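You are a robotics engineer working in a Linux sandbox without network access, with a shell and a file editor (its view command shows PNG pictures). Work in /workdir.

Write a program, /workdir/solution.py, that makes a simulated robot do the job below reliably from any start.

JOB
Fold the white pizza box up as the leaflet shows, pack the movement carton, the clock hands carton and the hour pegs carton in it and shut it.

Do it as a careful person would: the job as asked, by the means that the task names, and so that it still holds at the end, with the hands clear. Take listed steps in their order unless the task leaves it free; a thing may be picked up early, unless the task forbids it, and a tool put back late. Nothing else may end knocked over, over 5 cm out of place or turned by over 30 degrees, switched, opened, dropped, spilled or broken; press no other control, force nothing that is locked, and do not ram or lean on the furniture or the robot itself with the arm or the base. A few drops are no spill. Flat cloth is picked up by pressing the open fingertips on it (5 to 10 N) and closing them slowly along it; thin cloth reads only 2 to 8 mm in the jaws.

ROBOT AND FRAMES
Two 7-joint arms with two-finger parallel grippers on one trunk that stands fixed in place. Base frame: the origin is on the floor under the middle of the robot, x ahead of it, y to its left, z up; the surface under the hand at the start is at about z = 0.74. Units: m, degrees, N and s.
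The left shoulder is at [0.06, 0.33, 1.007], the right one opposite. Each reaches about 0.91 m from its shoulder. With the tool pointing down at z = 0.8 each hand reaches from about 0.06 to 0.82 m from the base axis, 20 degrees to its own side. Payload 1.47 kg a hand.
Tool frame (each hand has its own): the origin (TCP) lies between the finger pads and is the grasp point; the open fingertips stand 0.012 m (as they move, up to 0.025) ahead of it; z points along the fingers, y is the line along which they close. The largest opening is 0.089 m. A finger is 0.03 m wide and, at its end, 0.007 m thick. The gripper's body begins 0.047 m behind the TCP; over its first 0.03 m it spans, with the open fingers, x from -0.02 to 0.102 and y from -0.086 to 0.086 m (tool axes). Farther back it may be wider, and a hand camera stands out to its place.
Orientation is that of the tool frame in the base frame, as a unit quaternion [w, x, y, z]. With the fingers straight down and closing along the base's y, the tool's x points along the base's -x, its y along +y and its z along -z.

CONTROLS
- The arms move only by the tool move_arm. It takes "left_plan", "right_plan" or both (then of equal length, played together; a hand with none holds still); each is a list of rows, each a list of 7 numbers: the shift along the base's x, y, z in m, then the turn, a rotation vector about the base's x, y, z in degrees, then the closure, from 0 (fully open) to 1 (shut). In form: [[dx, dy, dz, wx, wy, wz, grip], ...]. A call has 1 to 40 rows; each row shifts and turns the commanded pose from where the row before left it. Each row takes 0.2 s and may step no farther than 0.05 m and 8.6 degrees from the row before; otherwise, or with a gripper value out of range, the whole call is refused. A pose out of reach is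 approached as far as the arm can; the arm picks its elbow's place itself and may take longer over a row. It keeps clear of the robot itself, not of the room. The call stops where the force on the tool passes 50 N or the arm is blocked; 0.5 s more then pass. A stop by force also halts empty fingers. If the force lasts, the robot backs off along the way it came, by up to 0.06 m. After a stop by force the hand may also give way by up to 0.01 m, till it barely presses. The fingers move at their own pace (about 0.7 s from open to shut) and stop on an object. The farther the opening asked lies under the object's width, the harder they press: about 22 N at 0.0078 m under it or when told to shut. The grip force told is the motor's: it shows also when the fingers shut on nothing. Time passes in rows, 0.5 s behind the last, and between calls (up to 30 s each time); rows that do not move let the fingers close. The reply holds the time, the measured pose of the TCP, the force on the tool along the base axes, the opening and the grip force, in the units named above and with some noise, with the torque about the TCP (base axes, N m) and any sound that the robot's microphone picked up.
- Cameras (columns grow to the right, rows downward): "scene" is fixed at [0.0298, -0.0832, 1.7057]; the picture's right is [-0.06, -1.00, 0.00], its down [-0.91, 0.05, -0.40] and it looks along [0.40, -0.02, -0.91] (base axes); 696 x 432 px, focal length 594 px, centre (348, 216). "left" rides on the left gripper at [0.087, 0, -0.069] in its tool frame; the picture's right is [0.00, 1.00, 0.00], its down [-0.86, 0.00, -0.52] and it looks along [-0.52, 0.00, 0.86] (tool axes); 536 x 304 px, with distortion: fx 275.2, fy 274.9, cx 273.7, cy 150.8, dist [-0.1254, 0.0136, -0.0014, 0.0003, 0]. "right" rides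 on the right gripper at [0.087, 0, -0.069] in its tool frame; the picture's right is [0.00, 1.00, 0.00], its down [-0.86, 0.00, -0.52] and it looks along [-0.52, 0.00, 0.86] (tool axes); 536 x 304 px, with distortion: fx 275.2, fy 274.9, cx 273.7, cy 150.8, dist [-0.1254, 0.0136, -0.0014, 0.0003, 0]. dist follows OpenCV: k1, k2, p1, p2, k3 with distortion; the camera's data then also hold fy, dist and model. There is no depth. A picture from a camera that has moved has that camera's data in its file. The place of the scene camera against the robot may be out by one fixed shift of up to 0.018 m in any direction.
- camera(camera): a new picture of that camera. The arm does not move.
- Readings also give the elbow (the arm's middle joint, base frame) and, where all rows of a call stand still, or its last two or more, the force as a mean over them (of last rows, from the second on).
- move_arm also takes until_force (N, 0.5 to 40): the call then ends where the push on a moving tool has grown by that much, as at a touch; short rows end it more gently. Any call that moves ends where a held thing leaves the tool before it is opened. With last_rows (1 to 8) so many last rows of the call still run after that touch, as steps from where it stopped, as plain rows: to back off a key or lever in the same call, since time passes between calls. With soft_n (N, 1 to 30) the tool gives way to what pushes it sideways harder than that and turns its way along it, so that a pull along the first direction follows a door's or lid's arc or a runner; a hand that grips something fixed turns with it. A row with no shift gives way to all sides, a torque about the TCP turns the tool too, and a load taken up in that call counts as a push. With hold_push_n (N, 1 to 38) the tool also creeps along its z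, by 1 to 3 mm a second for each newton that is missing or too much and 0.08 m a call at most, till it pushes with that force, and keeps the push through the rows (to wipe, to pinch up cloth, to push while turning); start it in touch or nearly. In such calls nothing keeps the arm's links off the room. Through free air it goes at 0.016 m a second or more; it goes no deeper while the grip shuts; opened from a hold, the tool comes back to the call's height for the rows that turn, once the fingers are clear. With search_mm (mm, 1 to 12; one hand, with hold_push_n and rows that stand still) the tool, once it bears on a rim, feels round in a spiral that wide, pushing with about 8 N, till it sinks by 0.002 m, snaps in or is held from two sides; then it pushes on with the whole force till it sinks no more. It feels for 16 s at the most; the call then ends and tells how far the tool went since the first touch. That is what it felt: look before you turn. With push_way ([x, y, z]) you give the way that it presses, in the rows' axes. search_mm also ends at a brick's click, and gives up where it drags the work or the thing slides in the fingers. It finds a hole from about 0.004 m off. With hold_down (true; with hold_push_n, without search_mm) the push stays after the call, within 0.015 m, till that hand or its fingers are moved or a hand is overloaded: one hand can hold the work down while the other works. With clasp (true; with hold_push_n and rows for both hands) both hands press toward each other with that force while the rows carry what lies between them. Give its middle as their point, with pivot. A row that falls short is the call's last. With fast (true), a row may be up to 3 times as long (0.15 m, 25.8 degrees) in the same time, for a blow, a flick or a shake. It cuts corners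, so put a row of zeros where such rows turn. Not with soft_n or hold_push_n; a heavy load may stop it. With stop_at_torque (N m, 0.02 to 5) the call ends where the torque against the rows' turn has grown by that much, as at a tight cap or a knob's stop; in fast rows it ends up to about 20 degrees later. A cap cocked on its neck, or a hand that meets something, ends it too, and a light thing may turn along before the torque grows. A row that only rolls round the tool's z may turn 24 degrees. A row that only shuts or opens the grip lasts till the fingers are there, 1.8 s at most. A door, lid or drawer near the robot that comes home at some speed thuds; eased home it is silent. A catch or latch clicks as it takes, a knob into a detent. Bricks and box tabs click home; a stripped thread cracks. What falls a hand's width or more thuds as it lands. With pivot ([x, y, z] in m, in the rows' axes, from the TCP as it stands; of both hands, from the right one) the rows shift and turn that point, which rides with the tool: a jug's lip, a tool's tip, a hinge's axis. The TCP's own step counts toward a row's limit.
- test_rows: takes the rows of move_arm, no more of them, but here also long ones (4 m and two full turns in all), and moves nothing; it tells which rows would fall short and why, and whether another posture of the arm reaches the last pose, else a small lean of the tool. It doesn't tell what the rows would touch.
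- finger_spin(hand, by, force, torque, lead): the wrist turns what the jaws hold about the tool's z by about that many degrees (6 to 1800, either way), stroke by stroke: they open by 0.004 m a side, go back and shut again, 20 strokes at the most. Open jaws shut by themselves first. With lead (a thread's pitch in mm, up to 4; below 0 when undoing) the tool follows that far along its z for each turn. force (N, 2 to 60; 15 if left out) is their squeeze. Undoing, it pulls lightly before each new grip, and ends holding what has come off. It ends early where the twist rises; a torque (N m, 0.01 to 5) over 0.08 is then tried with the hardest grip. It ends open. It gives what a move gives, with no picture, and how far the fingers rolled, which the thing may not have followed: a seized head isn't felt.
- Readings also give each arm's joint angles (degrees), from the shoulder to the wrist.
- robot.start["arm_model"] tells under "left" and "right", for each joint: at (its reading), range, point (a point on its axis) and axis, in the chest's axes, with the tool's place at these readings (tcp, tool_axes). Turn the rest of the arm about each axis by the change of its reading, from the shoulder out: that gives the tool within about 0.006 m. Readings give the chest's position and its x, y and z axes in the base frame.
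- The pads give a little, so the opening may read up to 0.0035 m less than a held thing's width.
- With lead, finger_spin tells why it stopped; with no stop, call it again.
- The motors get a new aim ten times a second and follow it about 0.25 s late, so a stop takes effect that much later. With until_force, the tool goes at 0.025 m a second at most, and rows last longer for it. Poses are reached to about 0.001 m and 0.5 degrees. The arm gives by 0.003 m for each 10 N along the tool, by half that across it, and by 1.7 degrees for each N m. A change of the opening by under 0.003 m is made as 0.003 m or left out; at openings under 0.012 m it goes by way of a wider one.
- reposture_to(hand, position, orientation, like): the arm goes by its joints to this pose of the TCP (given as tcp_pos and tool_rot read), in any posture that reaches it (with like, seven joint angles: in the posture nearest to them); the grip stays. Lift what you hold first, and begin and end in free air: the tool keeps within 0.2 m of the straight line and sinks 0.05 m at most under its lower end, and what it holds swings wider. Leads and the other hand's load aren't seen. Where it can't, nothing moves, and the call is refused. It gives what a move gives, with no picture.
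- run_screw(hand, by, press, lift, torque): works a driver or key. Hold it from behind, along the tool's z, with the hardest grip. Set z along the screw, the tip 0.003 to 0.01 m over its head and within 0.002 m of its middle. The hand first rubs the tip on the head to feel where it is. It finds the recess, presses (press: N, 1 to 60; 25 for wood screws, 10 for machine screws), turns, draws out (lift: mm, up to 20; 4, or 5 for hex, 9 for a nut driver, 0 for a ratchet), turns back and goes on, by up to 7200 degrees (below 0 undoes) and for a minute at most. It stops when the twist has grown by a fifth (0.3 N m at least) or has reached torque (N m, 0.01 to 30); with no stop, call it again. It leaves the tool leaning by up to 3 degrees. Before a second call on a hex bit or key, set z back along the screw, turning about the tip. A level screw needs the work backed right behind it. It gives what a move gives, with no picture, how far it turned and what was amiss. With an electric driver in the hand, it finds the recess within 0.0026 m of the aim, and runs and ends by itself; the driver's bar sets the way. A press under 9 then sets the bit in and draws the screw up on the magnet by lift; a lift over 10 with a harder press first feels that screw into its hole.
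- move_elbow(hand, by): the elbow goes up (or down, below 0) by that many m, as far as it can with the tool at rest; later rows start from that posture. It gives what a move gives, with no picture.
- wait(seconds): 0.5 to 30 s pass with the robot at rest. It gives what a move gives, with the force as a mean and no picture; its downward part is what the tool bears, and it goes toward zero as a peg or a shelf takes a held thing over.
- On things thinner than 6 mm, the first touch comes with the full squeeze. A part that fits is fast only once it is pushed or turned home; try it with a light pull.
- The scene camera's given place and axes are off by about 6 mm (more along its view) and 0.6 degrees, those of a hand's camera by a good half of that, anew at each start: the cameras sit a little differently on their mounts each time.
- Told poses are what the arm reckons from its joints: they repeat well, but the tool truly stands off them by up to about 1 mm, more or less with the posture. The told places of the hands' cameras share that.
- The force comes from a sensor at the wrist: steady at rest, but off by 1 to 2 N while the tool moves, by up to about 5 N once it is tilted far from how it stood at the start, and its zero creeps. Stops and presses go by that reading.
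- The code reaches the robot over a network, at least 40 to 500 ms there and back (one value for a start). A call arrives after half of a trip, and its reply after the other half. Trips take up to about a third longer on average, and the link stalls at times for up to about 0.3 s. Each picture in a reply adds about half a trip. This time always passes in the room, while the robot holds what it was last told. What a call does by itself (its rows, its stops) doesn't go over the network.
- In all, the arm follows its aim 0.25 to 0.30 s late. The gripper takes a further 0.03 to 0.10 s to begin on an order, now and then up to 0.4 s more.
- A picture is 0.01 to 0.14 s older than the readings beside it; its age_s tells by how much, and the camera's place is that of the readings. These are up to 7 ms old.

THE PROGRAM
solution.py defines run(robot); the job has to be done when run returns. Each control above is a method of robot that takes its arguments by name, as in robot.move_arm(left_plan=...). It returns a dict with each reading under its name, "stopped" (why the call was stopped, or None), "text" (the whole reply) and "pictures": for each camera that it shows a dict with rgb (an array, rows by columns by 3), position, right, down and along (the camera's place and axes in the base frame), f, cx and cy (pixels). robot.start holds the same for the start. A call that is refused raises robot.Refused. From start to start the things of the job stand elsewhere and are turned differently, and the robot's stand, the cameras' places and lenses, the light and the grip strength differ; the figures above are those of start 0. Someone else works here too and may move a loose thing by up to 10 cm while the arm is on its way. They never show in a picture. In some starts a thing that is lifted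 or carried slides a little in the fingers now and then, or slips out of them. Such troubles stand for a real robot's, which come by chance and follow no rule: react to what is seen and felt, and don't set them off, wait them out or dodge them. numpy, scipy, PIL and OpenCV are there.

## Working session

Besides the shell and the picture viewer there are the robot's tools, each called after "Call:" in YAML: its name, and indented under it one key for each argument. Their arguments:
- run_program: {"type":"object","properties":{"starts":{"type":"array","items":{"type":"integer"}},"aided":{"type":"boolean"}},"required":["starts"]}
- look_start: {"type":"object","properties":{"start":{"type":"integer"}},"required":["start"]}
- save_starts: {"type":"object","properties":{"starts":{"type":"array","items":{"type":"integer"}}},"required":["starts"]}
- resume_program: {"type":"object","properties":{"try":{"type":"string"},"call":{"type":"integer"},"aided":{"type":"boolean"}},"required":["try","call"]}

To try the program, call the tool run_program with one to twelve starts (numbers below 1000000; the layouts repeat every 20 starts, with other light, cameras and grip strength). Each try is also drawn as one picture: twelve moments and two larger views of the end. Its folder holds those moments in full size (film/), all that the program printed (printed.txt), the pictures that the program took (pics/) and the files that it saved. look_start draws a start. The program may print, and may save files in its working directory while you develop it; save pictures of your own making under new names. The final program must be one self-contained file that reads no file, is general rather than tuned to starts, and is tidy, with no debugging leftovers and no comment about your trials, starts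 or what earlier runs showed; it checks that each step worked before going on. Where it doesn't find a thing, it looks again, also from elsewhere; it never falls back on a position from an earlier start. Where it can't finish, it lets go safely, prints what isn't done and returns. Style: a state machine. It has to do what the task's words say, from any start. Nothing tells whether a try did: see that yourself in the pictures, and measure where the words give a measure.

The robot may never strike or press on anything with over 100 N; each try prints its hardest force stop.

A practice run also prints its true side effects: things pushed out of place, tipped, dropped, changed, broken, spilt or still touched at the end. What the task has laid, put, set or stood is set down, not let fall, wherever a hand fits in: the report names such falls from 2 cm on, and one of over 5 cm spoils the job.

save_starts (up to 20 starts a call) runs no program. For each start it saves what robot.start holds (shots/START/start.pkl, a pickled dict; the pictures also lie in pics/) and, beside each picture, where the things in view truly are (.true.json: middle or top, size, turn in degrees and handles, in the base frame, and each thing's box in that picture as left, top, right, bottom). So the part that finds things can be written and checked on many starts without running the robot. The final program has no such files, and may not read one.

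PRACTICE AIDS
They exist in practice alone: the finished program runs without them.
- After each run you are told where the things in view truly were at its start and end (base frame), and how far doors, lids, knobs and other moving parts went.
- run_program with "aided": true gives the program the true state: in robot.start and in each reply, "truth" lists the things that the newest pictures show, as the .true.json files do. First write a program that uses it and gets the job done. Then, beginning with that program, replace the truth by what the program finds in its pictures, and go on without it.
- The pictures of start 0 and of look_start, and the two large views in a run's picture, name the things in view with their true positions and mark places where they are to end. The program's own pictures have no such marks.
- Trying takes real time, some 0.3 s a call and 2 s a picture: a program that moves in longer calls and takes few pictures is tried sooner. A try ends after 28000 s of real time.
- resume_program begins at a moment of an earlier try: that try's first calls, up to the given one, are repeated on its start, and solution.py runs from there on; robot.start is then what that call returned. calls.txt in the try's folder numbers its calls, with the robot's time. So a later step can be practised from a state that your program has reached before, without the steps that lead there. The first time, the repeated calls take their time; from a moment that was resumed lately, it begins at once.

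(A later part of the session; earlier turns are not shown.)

View /workdir/v/a.png

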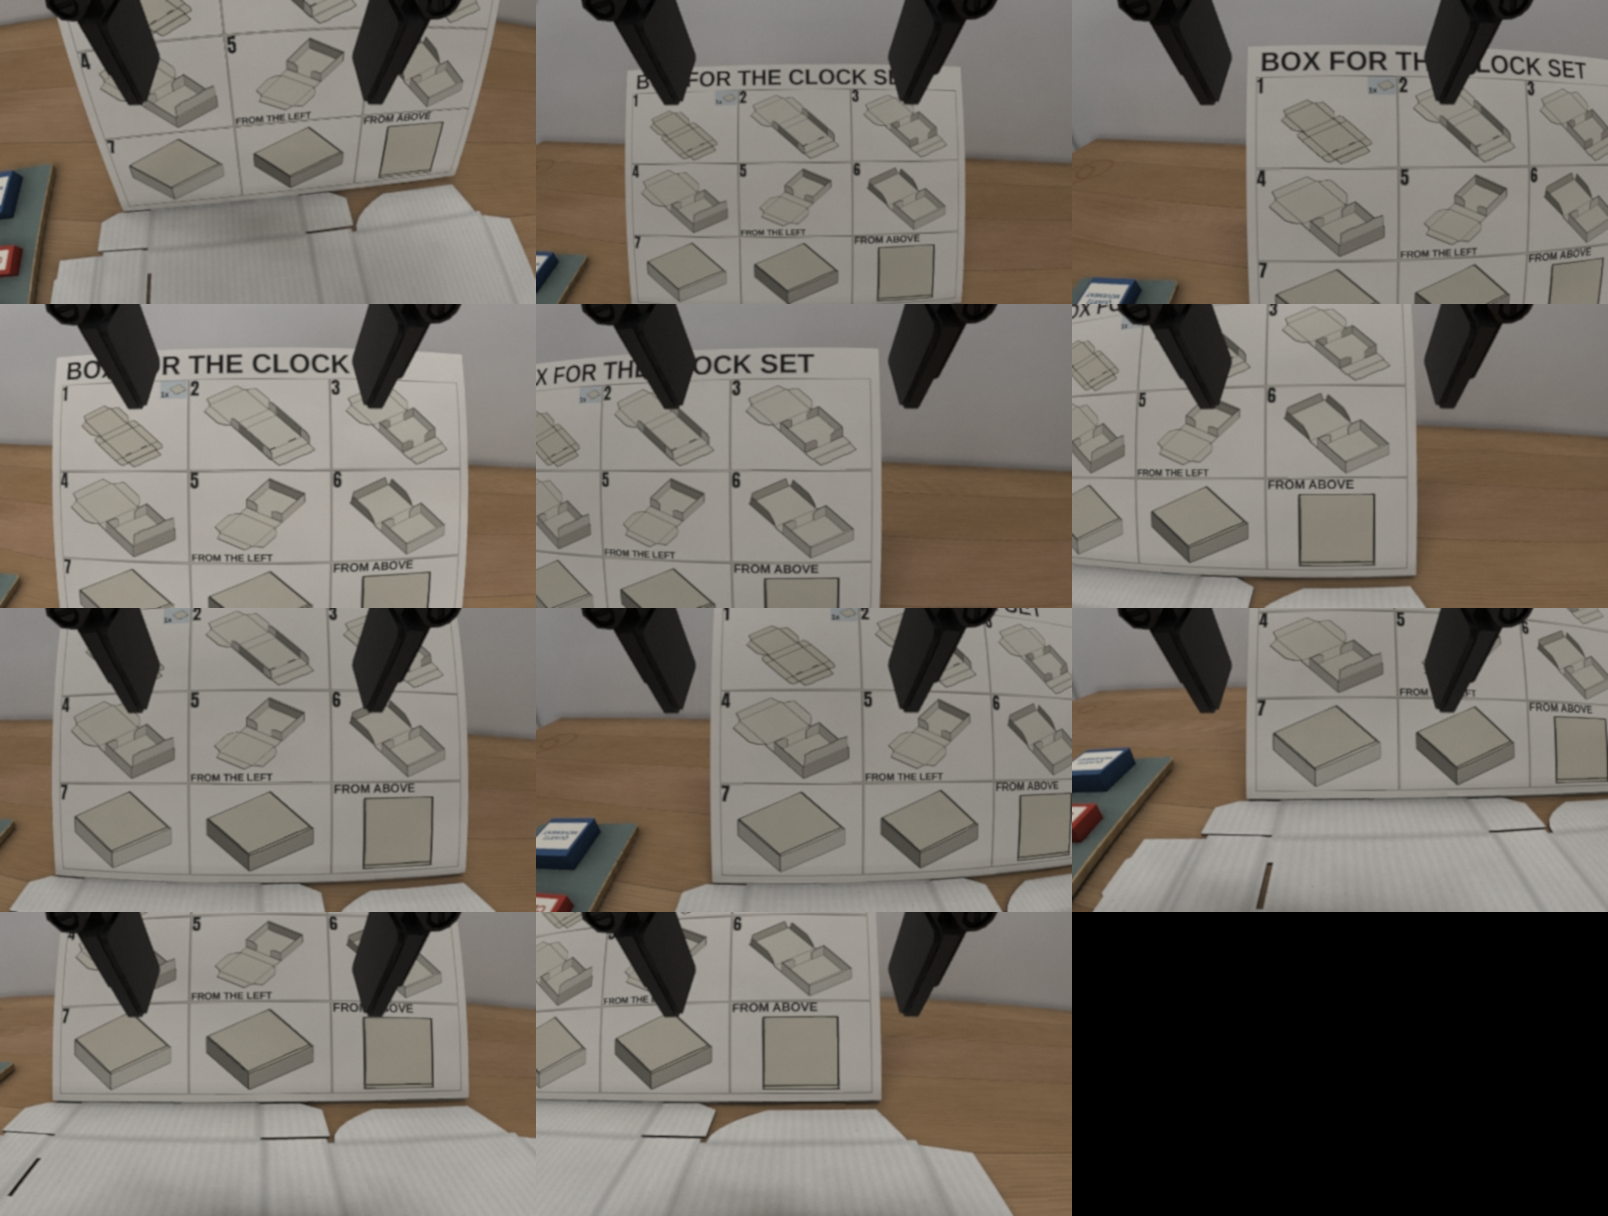

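View /workdir/runs/002_start0/film.png

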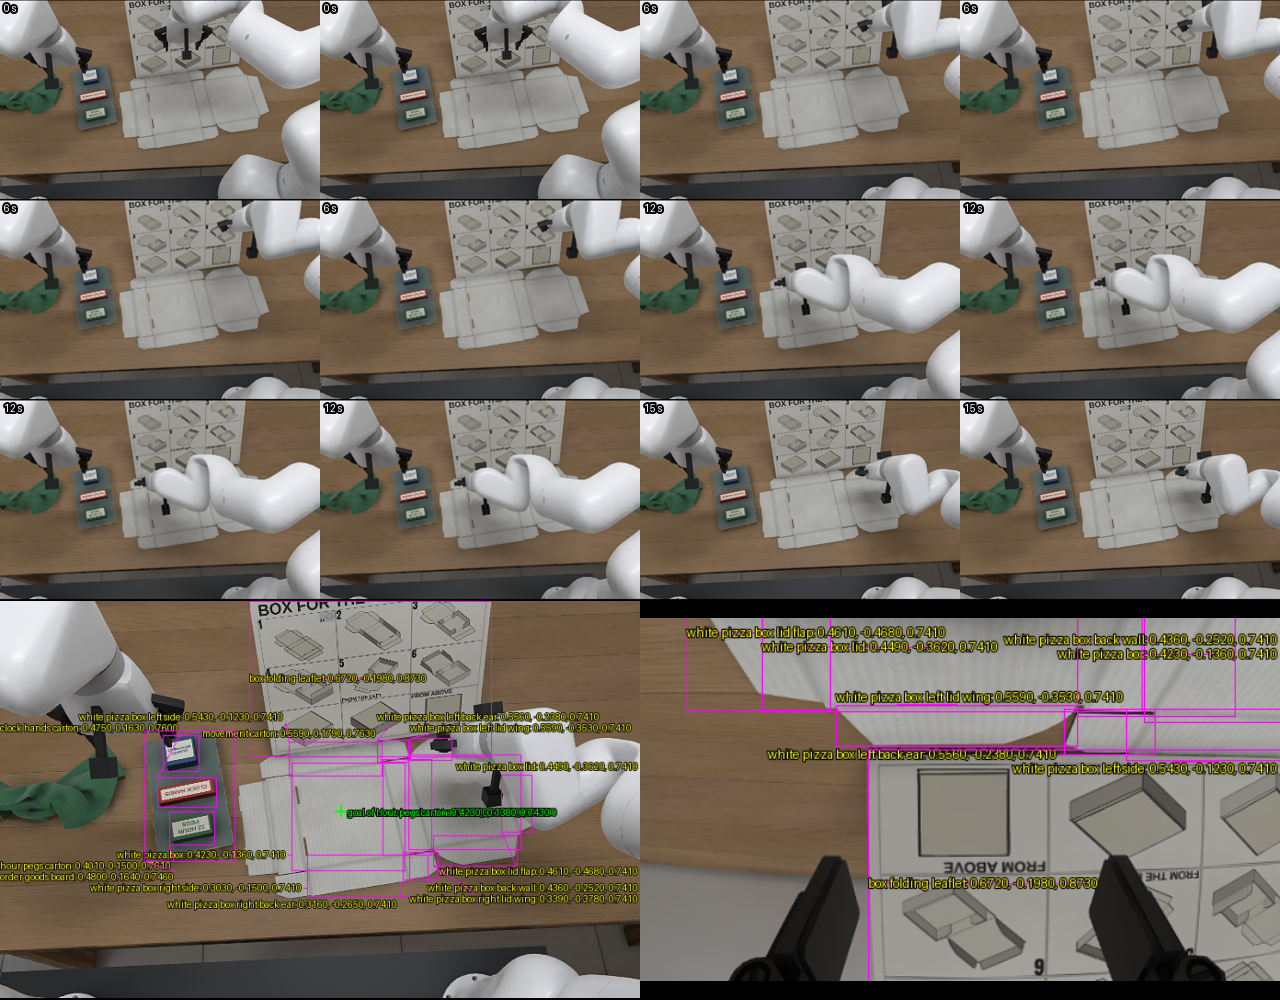

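```bash
cd /workdir; python3 -c "
from PIL import Image, ImageOps
P=lambda n:Image.open(f'runs/002_start0/pics/{n:03d}_right.png').rotate(180)
cr=[(6,(185,70,335,170)),(9,(185,70,335,170)),(15,(180,85,330,185)),(6,(185,165,335,265)),(11,(185,75,335,175)),(18,(185,85,335,185))]
W=Image.new('RGB',(750*2,500*3))
for i,(n,b) in enumerate(cr):
    W.paste(ImageOps.autocontrast(P(n).crop(b).resize((750,500),Image.BICUBIC)),((i%2)*750,(i//2)*500))
W.save('v/a.png')
"
```

```text
(no output)
```

View /workdir/v/a.png

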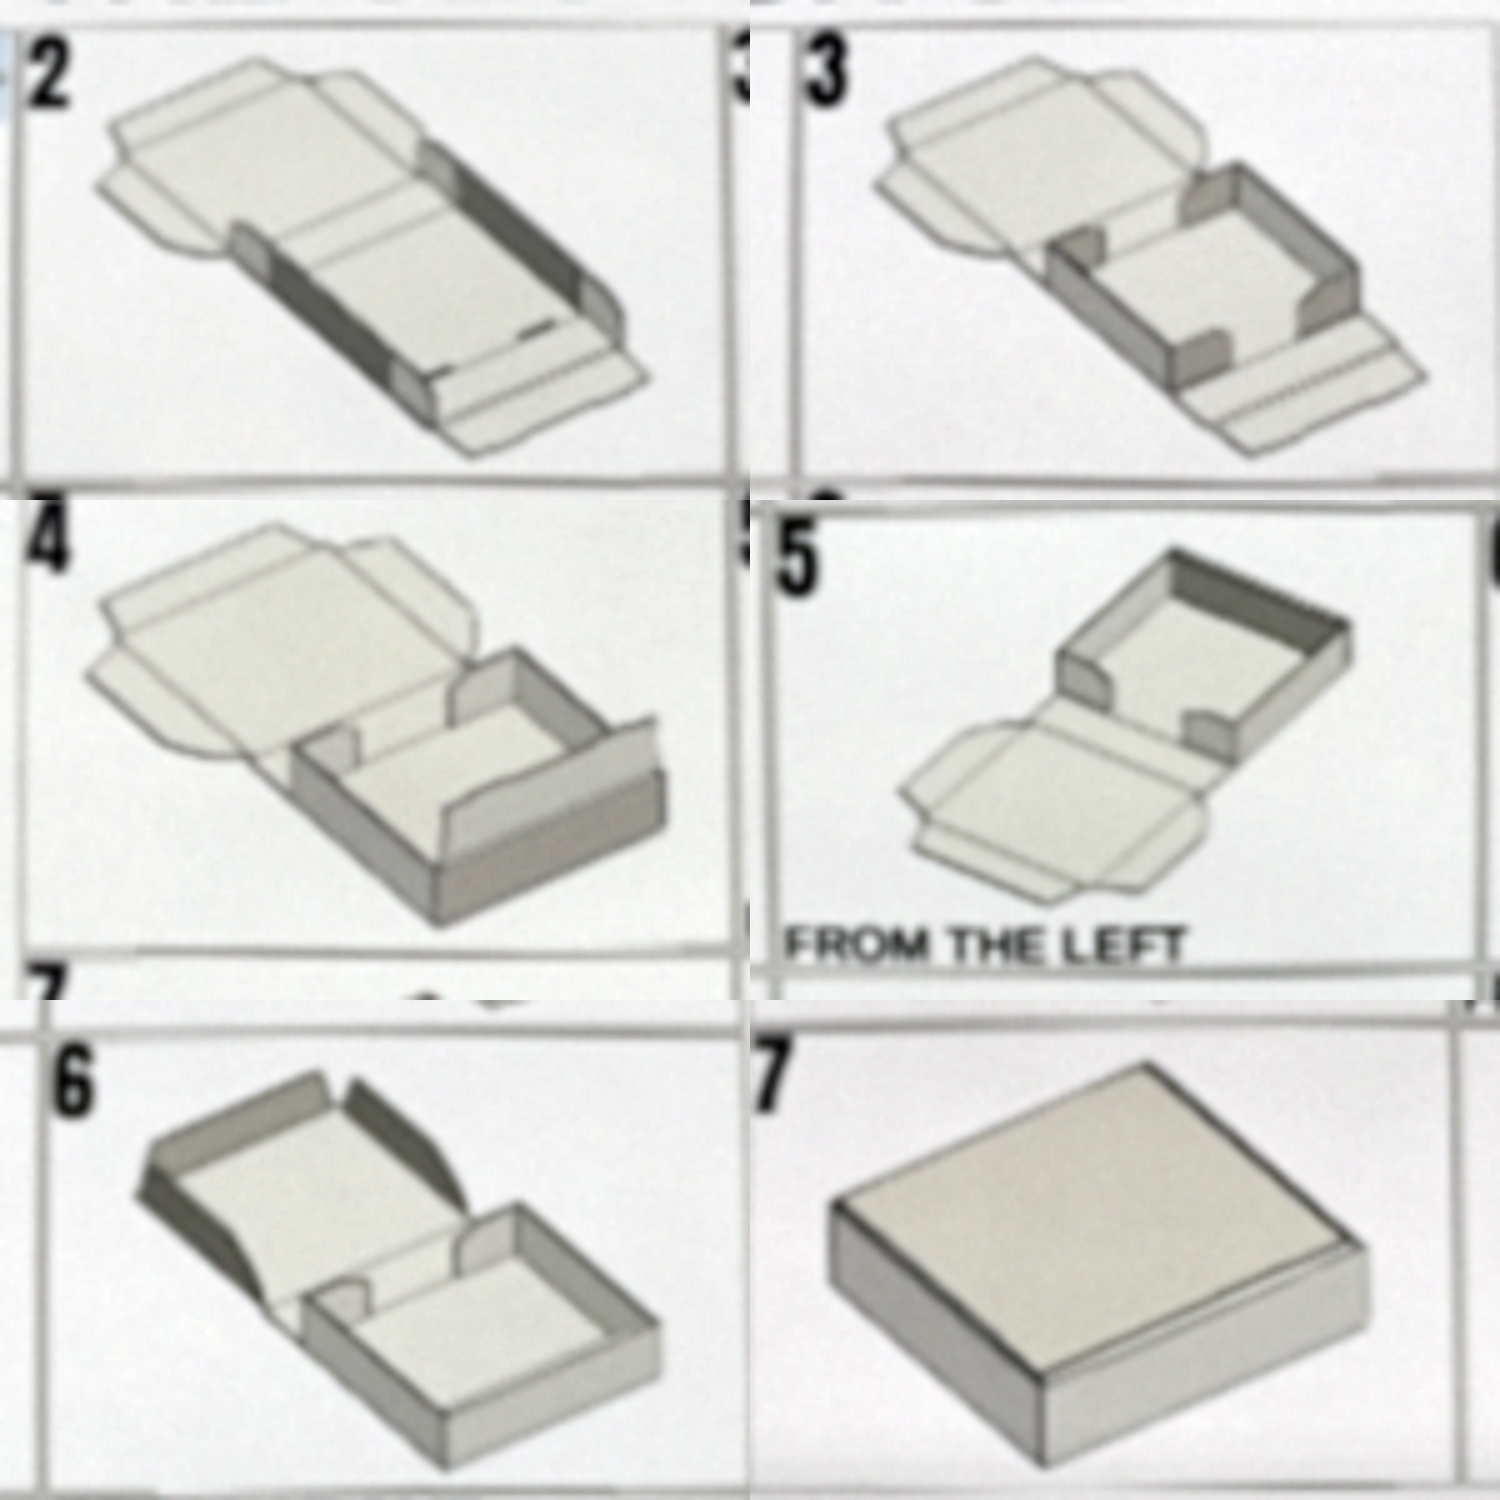

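```bash
cd /workdir; cat > dev/geo0.py <<'EOF'
import json,numpy as np,collections
acc=collections.defaultdict(list)
poses={}
for i in range(20):
    T={}
    for c in ['scene','left','right']:
        for t in json.load(open(f'shots/{i}/pics/000_{c}.true.json'))['things']: T[t['name']]=t
    b=T['white pizza box']; c=np.array(b['centre'])
    # yaw from pivots along the spine
    num=np.zeros(2)
    for n,t in T.items():
        if n.split('box ')[-1] in ('back wall','lid','lid flap','front wall','wall top','inner wall') and 'pivot' in t:
            d=(np.array(t['pivot'])-c)[:2]; s=1 if 'front' in n or 'top' in n or 'inner' in n else -1
            num+=s*d*np.linalg.norm(d)
    a=np.arctan2(num[1],num[0])-np.pi/2
    poses[i]=[*c[:2],np.degrees(a)]
    R=np.array([[np.cos(a),-np.sin(a),0],[np.sin(a),np.cos(a),0],[0,0,1]])
    print(i,b['yaw'],np.degrees(a).round(2))
    for n,t in T.items():
        if 'pizza' in n:
            for k in ('centre','pivot','top'):
                if k in t: acc[n,k].append((np.array(t[k])-c)@R)
            if 'axis' in t: acc[n,'axis'].append(np.array(t['axis'])@R/1000)
            if 'handles' in t: acc[n,'handle'].append((np.array(t['handles'][0])-c)@R)
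            if 'shut_open' in t: acc[n,'so'].append(np.array(t['shut_open'])/1000)
for k in sorted(acc): print(k,len(acc[k]),(np.mean(acc[k],0)*1000).round(1),(np.std(acc[k],0)*1000).round(1))
json.dump(poses,open('dev/poses.json','w'))
EOF
python3 dev/geo0.py
```

```text
0 -174.0 6.46
1 178.0 -1.58
2 -178.0 1.96
3 178.0 -1.96
4 173.0 -7.38
5 153.0 -27.07
6 -174.0 6.17
7 -171.0 8.64
8 175.0 -5.03
9 152.0 -28.33
10 169.0 -10.83
11 162.0 -18.21
12 179.0 -0.66
13 -179.0 1.49
14 -176.0 4.09
15 161.0 -19.5
16 163.0 -16.67
17 -169.0 10.63
18 177.0 -2.98
19 -167.0 12.62
('white pizza box', 'centre') 20 [0. 0. 0.] [0. 0. 0.]
('white pizza box back wall', 'axis') 20 [-1.  0.  0.] [0. 0. 0.]
('white pizza box back wall', 'centre') 20 [  -0.  -116.4    0. ] [0.5 0.4 0. ]
('white pizza box back wall', 'pivot') 20 [  0.1 -91.8   0. ] [0.5 0.5 0. ]
('white pizza box back wall', 'so') 20 [90.  0.] [0. 0.]
('white pizza box front wall', 'axis') 19 [ 1. -0.  0.] [0. 0. 0.]
('white pizza box front wall', 'centre') 19 [1.000e-01 1.162e+02 0.000e+00] [0.3 0.5 0. ]
('white pizza box front wall', 'pivot') 19 [ 0.  91.5  0. ] [0.3 0.4 0. ]
('white pizza box front wall', 'so') 19 [90.  0.] [0. 0.]
('white pizza box inner wall', 'axis') 14 [ 1. -0.  0.] [0. 0. 0.]
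('white pizza box inner wall', 'centre') 14 [  0.  171.6   0. ] [0.3 0.5 0. ]
('white pizza box inner wall', 'handle') 14 [  0.  187.7   0. ] [0.3 0.5 0. ]
('white pizza box inner wall', 'pivot') 14 [1.000e-01 1.476e+02 0.000e+00] [0.2 0.4 0. ]
('white pizza box inner wall', 'so') 14 [90.  0.] [0. 0.]
('white pizza box inside', 'top') 20 [-0.  -1.8  2. ] [0.3 0.5 0. ]
('white pizza box left back ear', 'axis') 13 [-1.  0.  0.] [0. 0. 0.]
('white pizza box left back ear', 'centre') 13 [ 121. -116.    0.] [0.5 0.6 0. ]
('white pizza box left back ear', 'handle') 13 [ 111.3 -136.9    0. ] [0.4 0.7 0. ]
('white pizza box left back ear', 'pivot') 13 [121.8 -88.4   0. ] [0.6 0.4 0. ]
('white pizza box left back ear', 'so') 13 [90.  0.] [0. 0.]
('white pizza box left front ear', 'axis') 12 [ 1. -0.  0.] [0. 0. 0.]
('white pizza box left front ear', 'centre') 12 [121.1 117.3   0. ] [0.4 0.4 0. ]
('white pizza box left front ear', 'handle') 12 [111.4 140.2   0. ] [0.3 0.6 0. ]
('white pizza box left front ear', 'pivot') 12 [121.8  87.9   0. ] [0.3 0.4 0. ]
('white pizza box left front ear', 'so') 12 [90.  0.] [0. 0.]
('white pizza box left lid wing', 'axis') 2 [-0. -1.  0.] [0. 0. 0.]
('white pizza box left lid wing', 'centre') 2 [ 111.1 -230.3    0. ] [0.3 0.7 0. ]
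('white pizza box left lid wing', 'handle') 2 [ 125.3 -241.3    0. ] [0.3 0.4 0. ]
('white pizza box left lid wing', 'pivot') 2 [  91.9 -227.4    0. ] [0.  0.4 0. ]
('white pizza box left lid wing', 'so') 2 [90.  0.] [0. 0.]
('white pizza box left side', 'axis') 20 [-0. -1.  0.] [0. 0. 0.]
('white pizza box left side', 'centre') 20 [121.1  -0.2   0. ] [0.4 0.6 0. ]
('white pizza box left side', 'pivot') 20 [96.5 -0.   0. ] [0.5 0.4 0. ]
('white pizza box left side', 'so') 20 [90.  0.] [0. 0.]
('white pizza box lid', 'axis') 10 [-1. -0.  0.] [0. 0. 0.]
('white pizza box lid', 'centre') 10 [ 2.000e-01 -2.273e+02  0.000e+00] [0.4 0.3 0. ]
('white pizza box lid', 'pivot') 10 [ 1.000e-01 -1.407e+02  0.000e+00] [0.2 0.4 0. ]
('white pizza box lid', 'so') 10 [90.  0.] [0. 0.]
('white pizza box right back ear', 'axis') 19 [-1.  0.  0.] [0. 0. 0.]
('white pizza box right back ear', 'centre') 19 [-121.  -115.7    0. ] [0.5 0.4 0. ]
('white pizza box right back ear', 'handle') 19 [-116.7 -136.8    0. ] [0.5 0.5 0. ]
('white pizza box right back ear', 'pivot') 19 [-121.8  -88.3    0. ] [0.4 0.4 0. ]
('white pizza box right back ear', 'so') 19 [90.  0.] [0. 0.]
('white pizza box right front ear', 'axis') 16 [1. 0. 0.] [0. 0. 0.]
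('white pizza box right front ear', 'centre') 16 [-120.8  117.5    0. ] [0.3 0.5 0. ]
('white pizza box right front ear', 'handle') 16 [-116.6  140.2    0. ] [0.3 0.6 0. ]
('white pizza box right front ear', 'pivot') 16 [-121.6   88.     0. ] [0.4 0.4 0. ]
('white pizza box right front ear', 'so') 16 [90.  0.] [0. 0.]
('white pizza box right lid wing', 'axis') 6 [0. 1. 0.] [0. 0. 0.]
('white pizza box right lid wing', 'centre') 6 [-111.1 -230.7    0. ] [0.5 0.4 0. ]
('white pizza box right lid wing', 'handle') 6 [-125.2 -241.6    0. ] [0.6 0.6 0. ]
('white pizza box right lid wing', 'pivot') 6 [ -92.2 -227.4    0. ] [0.6 0.5 0. ]
('white pizza box right lid wing', 'so') 6 [90.  0.] [0. 0.]
('white pizza box right side', 'axis') 20 [0. 1. 0.] [0. 0. 0.]
('white pizza box right side', 'centre') 20 [-121.2    0.     0. ] [0.4 0.5 0. ]
('white pizza box right side', 'pivot') 20 [-96.5  -0.1   0. ] [0.4 0.4 0. ]
('white pizza box right side', 'so') 20 [90.  0.] [0. 0.]
('white pizza box wall top', 'axis') 19 [1. 0. 0.] [0. 0. 0.]
('white pizza box wall top', 'centre') 19 [  0. 144.   0.] [0.4 0.4 0. ]
('white pizza box wall top', 'pivot') 19 [  0.  140.5   0. ] [0.3 0.5 0. ]
('white pizza box wall top', 'so') 19 [90.  0.] [0. 0.]
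```

```bash
cd /workdir; cat > dev/rect.py <<'EOF'
import json,numpy as np,cv2,pickle
def project(cam,P):
    d=P-np.asarray(cam['position'])
    z=d@np.asarray(cam['along']); x=d@np.asarray(cam['right'])/z; y=d@np.asarray(cam['down'])/z
    if 'dist' in cam:
        k1,k2,p1,p2,k3=cam['dist']; r2=x*x+y*y; g=1+k1*r2+k2*r2*r2+k3*r2**3
        x,y=x*g+2*p1*x*y+p2*(r2+2*x*x), y*g+p1*(r2+2*y*y)+2*p2*x*y
    return np.stack([cam['cx']+cam['f']*x, cam['cy']+cam.get('fy',cam['f'])*y],-1)
def rect(cam,pose,res=0.0005,z=0.743,U=(-0.17,0.17),V=(0.23,-0.39)):
    # picture: columns = -v , rows = -u
    v=np.arange(V[0],V[1],-res); u=np.arange(U[1],U[0],-res)
    vv,uu=np.meshgrid(v,u); a=np.radians(pose[2])
    P=np.stack([pose[0]+uu*np.cos(a)-vv*np.sin(a),pose[1]+uu*np.sin(a)+vv*np.cos(a),uu*0+z],-1)
    m=project(cam,P).astype(np.float32)
    return cv2.remap(cam['rgb'],m[...,0],m[...,1],cv2.INTER_CUBIC)
if __name__=='__main__':
    poses=json.load(open('dev/poses.json'))
    ref=None;acc=[]
    for i in [0,2,4,8,11,17,18,10]:
        s=pickle.load(open(f'shots/{i}/start.pkl','rb'))
        im=rect(s['pictures']['scene'],poses[str(i)])
        g=cv2.cvtColor(im,cv2.COLOR_RGB2LAB).astype(np.float32)
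        f=im[...,2].astype(np.float32); f/=f[300:400,300:500].mean()
        fb=cv2.GaussianBlur(f,(0,0),3)
        if ref is None: ref=fb; acc.append(f); continue
        W=np.eye(2,3,dtype=np.float32)
        mask=np.zeros(f.shape,np.uint8); mask[60:,:]=255
        _,W=cv2.findTransformECC(cv2.GaussianBlur(ref,(0,0),8),cv2.GaussianBlur(fb,(0,0),8),W,cv2.MOTION_TRANSLATION,(3,200,1e-6),mask,1)
        _,W=cv2.findTransformECC(ref,fb,W,cv2.MOTION_AFFINE,(3,200,1e-6),mask,1)
        print(i,W.round(3).tolist())
        acc.append(cv2.warpAffine(f,W,f.shape[::-1],flags=cv2.INTER_LINEAR|cv2.WARP_INVERSE_MAP))
    m=np.median(acc,0)
    out=cv2.cvtColor(np.clip(m*200,0,255).astype(np.uint8),cv2.COLOR_GRAY2BGR)
    cv2.imwrite('v/a.png',out)
EOF
python3 dev/rect.py
```

```text
2 [[1.0080000162124634, 0.0020000000949949026, -56.46900177001953], [-0.004999999888241291, 1.0019999742507935, -29.22100067138672]]
4 [[1.0210000276565552, 0.013000000268220901, -82.34300231933594], [-0.006000000052154064, 1.0169999599456787, -17.959999084472656]]
8 [[1.0169999599456787, 0.01600000075995922, -45.983001708984375], [-0.014000000432133675, 1.0140000581741333, -1.3739999532699585]]
11 [[0.9980000257492065, -0.007000000216066837, -15.795999526977539], [0.00800000037997961, 1.0, -19.906999588012695]]
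17 [[1.034000039100647, 0.012000000104308128, -99.427001953125], [-0.004000000189989805, 1.027999997138977, -35.95399856567383]]
18 [[1.0019999742507935, 0.003000000026077032, -65.16999816894531], [0.0, 0.9980000257492065, -27.461000442504883]]
10 [[1.0130000114440918, 0.02199999988079071, -73.81900024414062], [-0.006000000052154064, 1.0180000066757202, -44.880001068115234]]
```

View /workdir/v/a.png

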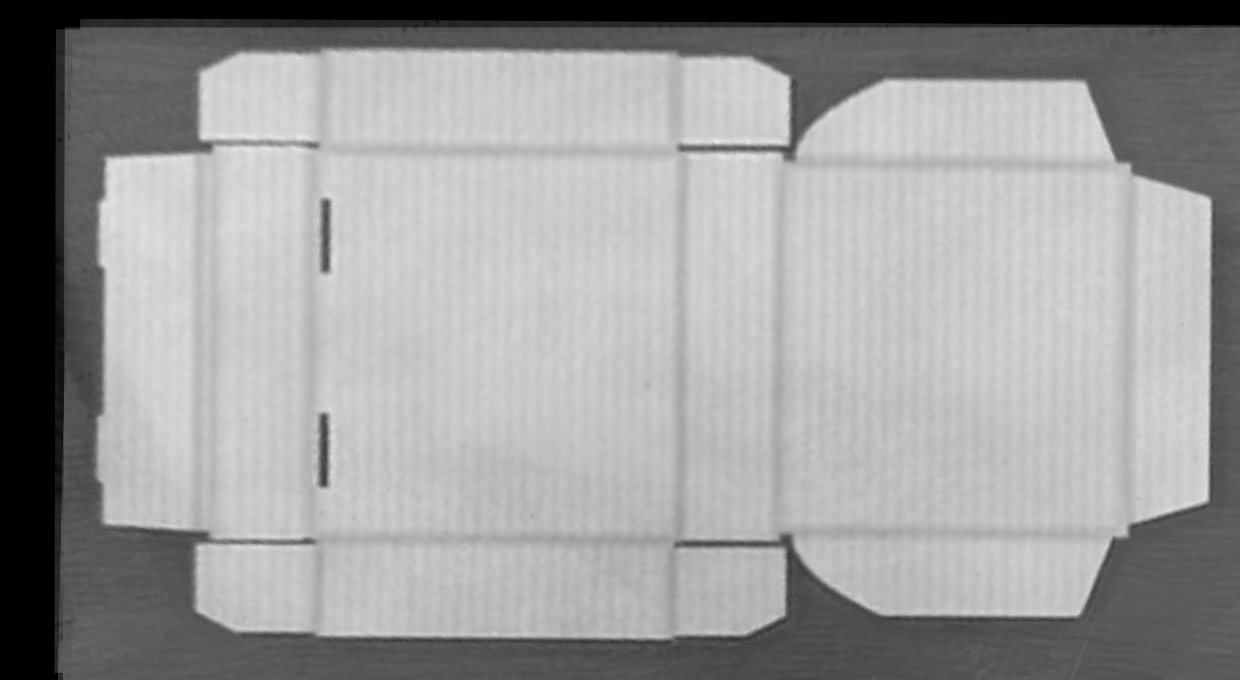

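```bash
cd /workdir; python3 -m pip list 2>/dev/null | head -40; cat > dev/lib.py <<'EOF'
import numpy as np, cv2, math, time
from scipy.spatial.transform import Rotation as Rot
np.set_printoptions(precision=1, suppress=True, linewidth=200)
X,Y,Z=np.eye(3)
def q2R(q): return Rot.from_quat([q[1], q[2], q[3], q[0]]).as_matrix()
def R2q(R):
    q = Rot.from_matrix(R).as_quat(); return [float(q[3]), float(q[0]), float(q[1]), float(q[2])]
def unit(a): a=np.asarray(a,float); return a/np.linalg.norm(a)
def rot(axis, deg): return Rot.from_rotvec(unit(axis) * math.radians(deg)).as_matrix()
def rv(R): return np.degrees(Rot.from_matrix(R).as_rotvec())
def frame(z,x):
    z=unit(z); x=unit(np.asarray(x,float)-z*np.dot(x,z)); return np.column_stack([x,np.cross(z,x),z])
DOWN = np.diag([-1.0, 1.0, -1.0])
def tipz(w):
    y=w/2+0.026-0.035
    return 0.059098+math.sqrt(0.055**2-y*y)+0.061-0.15
def V(*a): return np.array(a,float)
class Rig:
    def __init__(s,robot):
        s.robot=robot; s.r=robot.start; s.n=0
        s.p={};s.R={};s.g={}
        for h in ('left','right'):
            s.sync(h); s.g[h]=float(np.clip(1-s.r[h+'_width']/0.0888,0,1))
        s.T={}; s.note()
        s.o=None
    def note(s):
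        for t in s.r.get('truth',[]) or []: s.T[t['name'].replace('white pizza box ','')]=t
    def set_box(s,x,y,yaw): s.o=V(x,y,0.74); s.B=rot(Z,yaw)
    def box_truth(s):
        s.r=s.robot.camera(camera='scene'); s.n+=1; s.note()
        b=s.T['white pizza box']; yaw=b['yaw']+180
        now={t['name'].replace('white pizza box ',''):t for t in s.r['truth']}
        for n,sg in (('back wall',-1),('front wall',1)):
            pass
        s.set_box(b['centre'][0],b['centre'][1],yaw)
    def sync(s,h): s.p[h]=np.array(s.r[h+'_tcp_pos']); s.R[h]=q2R(s.r[h+'_tool_rot'])
    def W(s,pb): return s.o+s.B@(np.asarray(pb,float)/1000)
    def toB(s,p): return (np.asarray(p)-s.o)@s.B*1000
    def pose(s,pb,Rb,g,pt=None):
        """tool point pt (mm; z from the fingertips) at pb (box mm)"""
        R=s.B@Rb; off=V(0,0,tipz(0.0888*(1-g)))
        if pt is not None: off=off+np.asarray(pt,float)/1000
        return (s.W(pb)-R@off,R,g)
    def tip(s,h,pt=(0,0,0)):
        R=q2R(s.r[h+'_tool_rot'])
        return s.toB(np.array(s.r[h+'_tcp_pos'])+R@(V(0,0,tipz(s.r[h+'_width']))+V(*pt)/1000))
    def force(s,h): return np.array(s.r[h+'_force'])@s.B
    def rows(s,h,poses,step,turn):
        p,R=s.p[h],s.R[h]; out=[]
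        for (p1,R1,g) in poses:
            d=p1-p; w=rv(R1@R.T)
            n=int(max(1,np.ceil(max(np.linalg.norm(d)/step,np.linalg.norm(w)/turn)-1e-6)))
            out+=[[*map(float,d/n),*map(float,w/n),float(g)] for _ in range(n)]
            p,R=p1,R1
        return out
    def go(s,left=None,right=None,step=0.04,turn=8,tag='',**kw):
        plan={}
        for h,ps in (('left',left),('right',right)):
            if ps is None: continue
            if isinstance(ps,tuple): ps=[ps]
            plan[h]=(s.rows(h,ps,step,turn),ps[-1])
        n=max(len(v[0]) for v in plan.values())
        for h,(rows,last) in plan.items(): rows+=[[0,0,0,0,0,0,rows[-1][6]]]*(n-len(rows))
        for i in range(0,n,40):
            s.r=s.robot.move_arm(**{h+'_plan':v[0][i:i+40] for h,v in plan.items()},**kw); s.n+=1
            if s.r['stopped']: break
        for h,(rows,last) in plan.items():
            s.g[h]=last[2]
            if s.r['stopped'] or kw: s.sync(h)
            else: s.p[h],s.R[h]=last[0],last[1]
        s.note()
        s.log(tag,plan)
        return s.r['stopped']
    def log(s,tag,hands=('left','right')):
        t=f"[{s.n}] {s.r['time']:.1f} {tag}"
        for h in hands:
            e=(np.array(s.r[h+'_tcp_pos'])-s.p[h])@s.B*1000
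            t+=f" | {h[0]} tip{s.tip(h)} err{e} rot{np.linalg.norm(rv(q2R(s.r[h+'_tool_rot'])@s.R[h].T)):.1f} F{s.force(h)} w{s.r[h+'_width']*1000:.1f}"
        if s.r['stopped']: t+=' STOP '+str(s.r['stopped'])
        for k in s.r:
            if 'sound' in k or 'heard' in k: t+=f' {k}={s.r[k]}'
        print(t)
    def rel(s,h,d,g=None,**kw):
        return s.go(**{h:(s.p[h]+s.B@V(*d)/1000,s.R[h],s.g[h] if g is None else g)},**kw)
    def look(s,cam='scene',tag=''):
        s.r=s.robot.camera(camera=cam); s.n+=1; s.note()
        now={t['name'].replace('white pizza box ',''):t for t in s.r.get('truth',[])}
        b=now.get('white pizza box')
        print(f"[{s.n}] look {cam} {tag}", (b['centre'],b['yaw'],b['tilt']) if b else None, {''.join(w[0] for w in k.split()) if k!='lid' else k:t['now'] for k,t in now.items() if 'now' in t})
        return s.r['pictures'][cam]
EOF
cat > dev/mk.sh <<'EOF'
#!/bin/bash
cd /workdir; cat dev/lib.py "$@" > solution.py
EOF
chmod +x dev/mk.sh
cat > dev/e1.py <<'EOF'
def run(robot):
    g=Rig(robot); g.set_box(0.423,-0.136,6.3)
    # left holds: camera towards +v, fingers apart along u
    RL=rot(X,-25)@frame(-Z,Y)
    RR=rot(X,15)@frame(-Z,-Y)
    print(robot.test_rows(left_plan=g.rows('left',[g.pose((20,55,60),RL,0)],0.04,8))['text'])
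    g.go(left=g.pose((20,55,60),RL,0),right=g.pose((-160,0,100),frame(-Z,-Y),1))
    print(g.r['text'])
    g.go(left=g.pose((20,55,15),RL,0))
    g.rel('left',(0,0,-20),until_force=3,step=0.004,tag='touch')
    print(g.r['text'])
    g.rel('left',(0,0,0),hold_push_n=15,hold_down=True,push_way=[0,0,-1],tag='hold')
    print(g.r['text'])
    RR=frame(-Z,-Y)
    g.go(right=g.pose((-160,0,8),RR,1))
    g.rel('right',(0,0,-15),until_force=2,step=0.002,tag='touch table')
    print(g.r['text'])
    g.r=robot.wait(seconds=0.5); g.log('wait')
    g.go(right=g.pose((-160,0,1.0),RR,1))
    g.rel('right',(15,0,0),until_force=3,step=0.002,tag='touch edge')
    g.r=robot.wait(seconds=0.5); g.log('wait')
    g.look()
    t=g.tip('right'); 
    for a in (5,10,15,20,30,40,50,60):
        c,s_=math.cos(math.radians(a)),math.sin(math.radians(a))
        g.go(right=g.pose((t[0]+49*(1-c)+0.5,0,t[2]+49*s_),RR,1),step=0.003,tag=f'arc{a}')
        g.look()
    g.rel('right',(-40,0,0)); g.look()
    g.r=robot.wait(seconds=10); g.look()
EOF
dev/mk.sh dev/e1.py
```

```text
(no output)
```

Call:
run_program:
  starts: [0]
  aided: true

```text
start 0: the program crashed; ended at 16 s after 12 calls; force stops 0; side effects: set box is still touched; picture: runs/003_start0/film.png
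truly, at the start (base frame, m): white pizza box middle [0.423, -0.136, 0.741], turned -174.0 degrees; movement carton middle [0.559, 0.179, 0.763], turned 100.0 degrees; white pizza box inside top [0.423, -0.138, 0.743], turned -174.0 degrees; clock hands carton middle [0.475, 0.163, 0.76], turned 100.0 degrees; hour pegs carton middle [0.401, 0.15, 0.761], turned 100.0 degrees; box folding leaflet middle [0.672, -0.198, 0.873], turned -84.0 degrees; white pizza box left side middle [0.543, -0.123, 0.741], turned to 0.0 degrees (shut 90.0, open 0.0); white pizza box left back ear middle [0.556, -0.238, 0.741], turned to 0.0 degrees (shut 90.0, open 0.0); white pizza box back wall middle [0.436, -0.252, 0.741], turned to -0.0 degrees (shut 90.0, open 0.0); white pizza box left front ear middle [0.53, -0.006, 0.741], turned to -0.0 degrees (shut 90.0, open 0.0); order goods board middle [0.48, 0.164, 0.746], turned 100.0 degrees; white pizza box front wall middle [0.41, -0.021, 0.741], turned to -0.0 degrees (shut 90.0, open 0.0); white pizza box left lid wing middle [0.559, -0.353, 0.741], turned to 0.0 degrees (shut 90.0, open 0.0); white pizza box wall top middle [0.407, 0.007, 0.741], turned to -0.0 degrees (shut 90.0, open 0.0); white pizza box lid middle [0.449, -0.362, 0.741], turned to 0.0 degrees (shut 90.0, open 0.0); white pizza box right side middle [0.303, -0.15, 0.741], turned to 0.0 degrees (shut 90.0, open 0.0)
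truly, at the end (base frame, m): white pizza box middle [0.423, -0.137, 0.741], turned -174.0 degrees; movement carton middle [0.559, 0.179, 0.763], turned 100.0 degrees; white pizza box inside top [0.424, -0.139, 0.743], turned -174.0 degrees; clock hands carton middle [0.475, 0.163, 0.76], turned 100.0 degrees; hour pegs carton middle [0.401, 0.15, 0.761], turned 100.0 degrees; white pizza box front wall middle [0.41, -0.022, 0.742], turned to 0.0 degrees (shut 90.0, open 0.0); white pizza box right side middle [0.303, -0.151, 0.742], turned to 0.0 degrees (shut 90.0, open 0.0); white pizza box wall top middle [0.407, 0.006, 0.742], turned to -0.0 degrees (shut 90.0, open 0.0); white pizza box inner wall middle [0.404, 0.033, 0.742], turned to -0.0 degrees (shut 90.0, open 0.0); white pizza box left front ear middle [0.531, -0.007, 0.742], turned to 0.0 degrees (shut 90.0, open 0.0); white pizza box left side middle [0.544, -0.124, 0.742], turned to 0.0 degrees (shut 90.0, open 0.0); white pizza box right front ear middle [0.29, -0.034, 0.742], turned to 0.0 degrees (shut 90.0, open 0.0); white pizza box right back ear middle [0.316, -0.266, 0.742], turned to 0.0 degrees (shut 90.0, open 0.0); white pizza box back wall middle [0.436, -0.253, 0.741], turned to 0.0 degrees (shut 90.0, open 0.0); white pizza box left back ear middle [0.557, -0.239, 0.742], turned to 0.0 degrees (shut 90.0, open 0.0); order goods board middle [0.48, 0.164, 0.746], turned 100.0 degrees
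truly, parts that move: white pizza box left side turns from 90 (shut) to 0 (open) degrees: 0 at the start, 0 to 0 on the way, 0 at the end; white pizza box left back ear turns from 90 (shut) to 0 (open) degrees: 0 at the start, 0 to 0 on the way, 0 at the end; white pizza box back wall turns from 90 (shut) to 0 (open) degrees: -0 at the start, -0 to -0 on the way, 0 at the end; white pizza box left front ear turns from 90 (shut) to 0 (open) degrees: -0 at the start, -0 to -0 on the way, 0 at the end; white pizza box front wall turns from 90 (shut) to 0 (open) degrees: -0 at the start, -0 to -0 on the way, 0 at the end; white pizza box left lid wing turns from 90 (shut) to 0 (open) degrees: 0 at the start, 0 to 0 on the way, 0 at the end; white pizza box wall top turns from 90 (shut) to 0 (open) degrees: -0 at the start, -0 to -0 on the way, -0 at the end; white pizza box lid turns from 90 (shut) to 0 (open) degrees: 0 at the start, 0 to 0 on the way, 0 at the end
5.4]
right_elbow: [0.2629, -0.5408, 0.9541]
left joints allow a turn about the tool's z of: [0.0, -350.0]
chest position: [-0.0001, 0.0001, 1.0071]
chest axes: [[1.0, 0.0, 0.0002], [0.0, 1.0, -0.0001], [-0.0002, 0.0001, 1.0]]
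[5] 9.1  | r tip[-161.2    1.    60.1] err[-1.   1.3 52.1] rot1.0 F[0.2 0.5 0.2] w0.0
[6] 11.1 touch table | r tip[-162.9    2.8   49.7] err[0. 0. 0.] rot0.0 F[-0.4  0.4  0.3] w0.0
time: 11.1
left_tcp_pos: [0.4375, -0.0749, 0.7598]
left_tool_rot: [0.161, 0.652, 0.727, -0.145]
left_force: [-2.2, 5.0, 13.9]
left_still pressing with: 15
left_ft_torque: [0.16, 0.15, 0.0]
left_width: 0.0893
left_grasp_force: 0.5
left_joint angles: [151.7, -78.7, -104.2, 118.5, -89.1, 47.3, -174.2]
left_elbow: [0.339, 0.4231, 1.0519]
right_tcp_pos: [0.2609, -0.1508, 0.8141]
right_tool_rot: [0.005, 0.741, -0.671, 0.002]
right_force: [-0.4, 0.4, 0.3]
right_ft_torque: [-0.06, -0.05, 0.0]
right_width: 0.0
right_grasp_force: 17.9
right_joint angles: [-56.6, 117.9, 104.6, 159.2, -86.8, 121.6, -175.7]
right_elbow: [0.248, -0.5229, 0.882]
right hand out of reach, approached as far as the arm can: row 7 (row 7: joint 2, 7 at its end (1 is at the shoulder); short by 0.004 m and 0.0 degrees)
right joints allow a turn about the tool's z of: [350.0, 0.0]
chest position: [-0.0001, 0.0001, 1.0071]
chest axes: [[1.0, 0.0, 0.0003], [0.0, 1.0, -0.0001], [-0.0003, 0.0001, 1.0]]
[6] 12.2 wait | l tip[21.1 54.1  8.9] err[ 0.1 -0.5 -0.4] rot0.2 F[-1.4  5.2 14. ] w89.3 | r tip[-162.9    2.8   49.7] err[0. 0. 0.] rot0.0 F[-0.3  0.2  0.2] w0.0
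[7] 13.1  | r tip[-163.3    4.1   45.4] err[-3.3  4.4 44.4] rot1.4 F[0.4 0.4 0.1] w0.0
[8] 14.9 touch edge | r tip[-155.     5.    47.3] err[0. 0. 0.] rot0.0 F[-0.2  0.1  0.2] w0.0
[8] 15.9 wait | l tip[21.1 54.1  8.9] err[ 0.1 -0.5 -0.4] rot0.2 F[-1.4  5.  13.7] w89.3 | r tip[-155.1    5.    47.3] err[-0.1  0.   0. ] rot0.0 F[-0.1  0.1  0.2] w0.0
[9] look scene  ([0.423, -0.137, 0.741], -174.0, 0) {'fw': 0.0, 'rs': 0.0, 'wt': -0.0, 'iw': -0.0, 'lfe': 0.0, 'ls': 0.0, 'rfe': 0.0, 'rbe': 0.0, 'bw': 0.0, 'lbe': 0.0}
Traceback (most recent call last):
  File "solution.py", line 113, in run
    t=g.tip('right');
  File "solution.py", line 45, in tip
    R=q2R(s.r[h+'_tool_rot'])
          ~~~^^^^^^^^^^^^^^^
KeyError: 'right_tool_rot'
```

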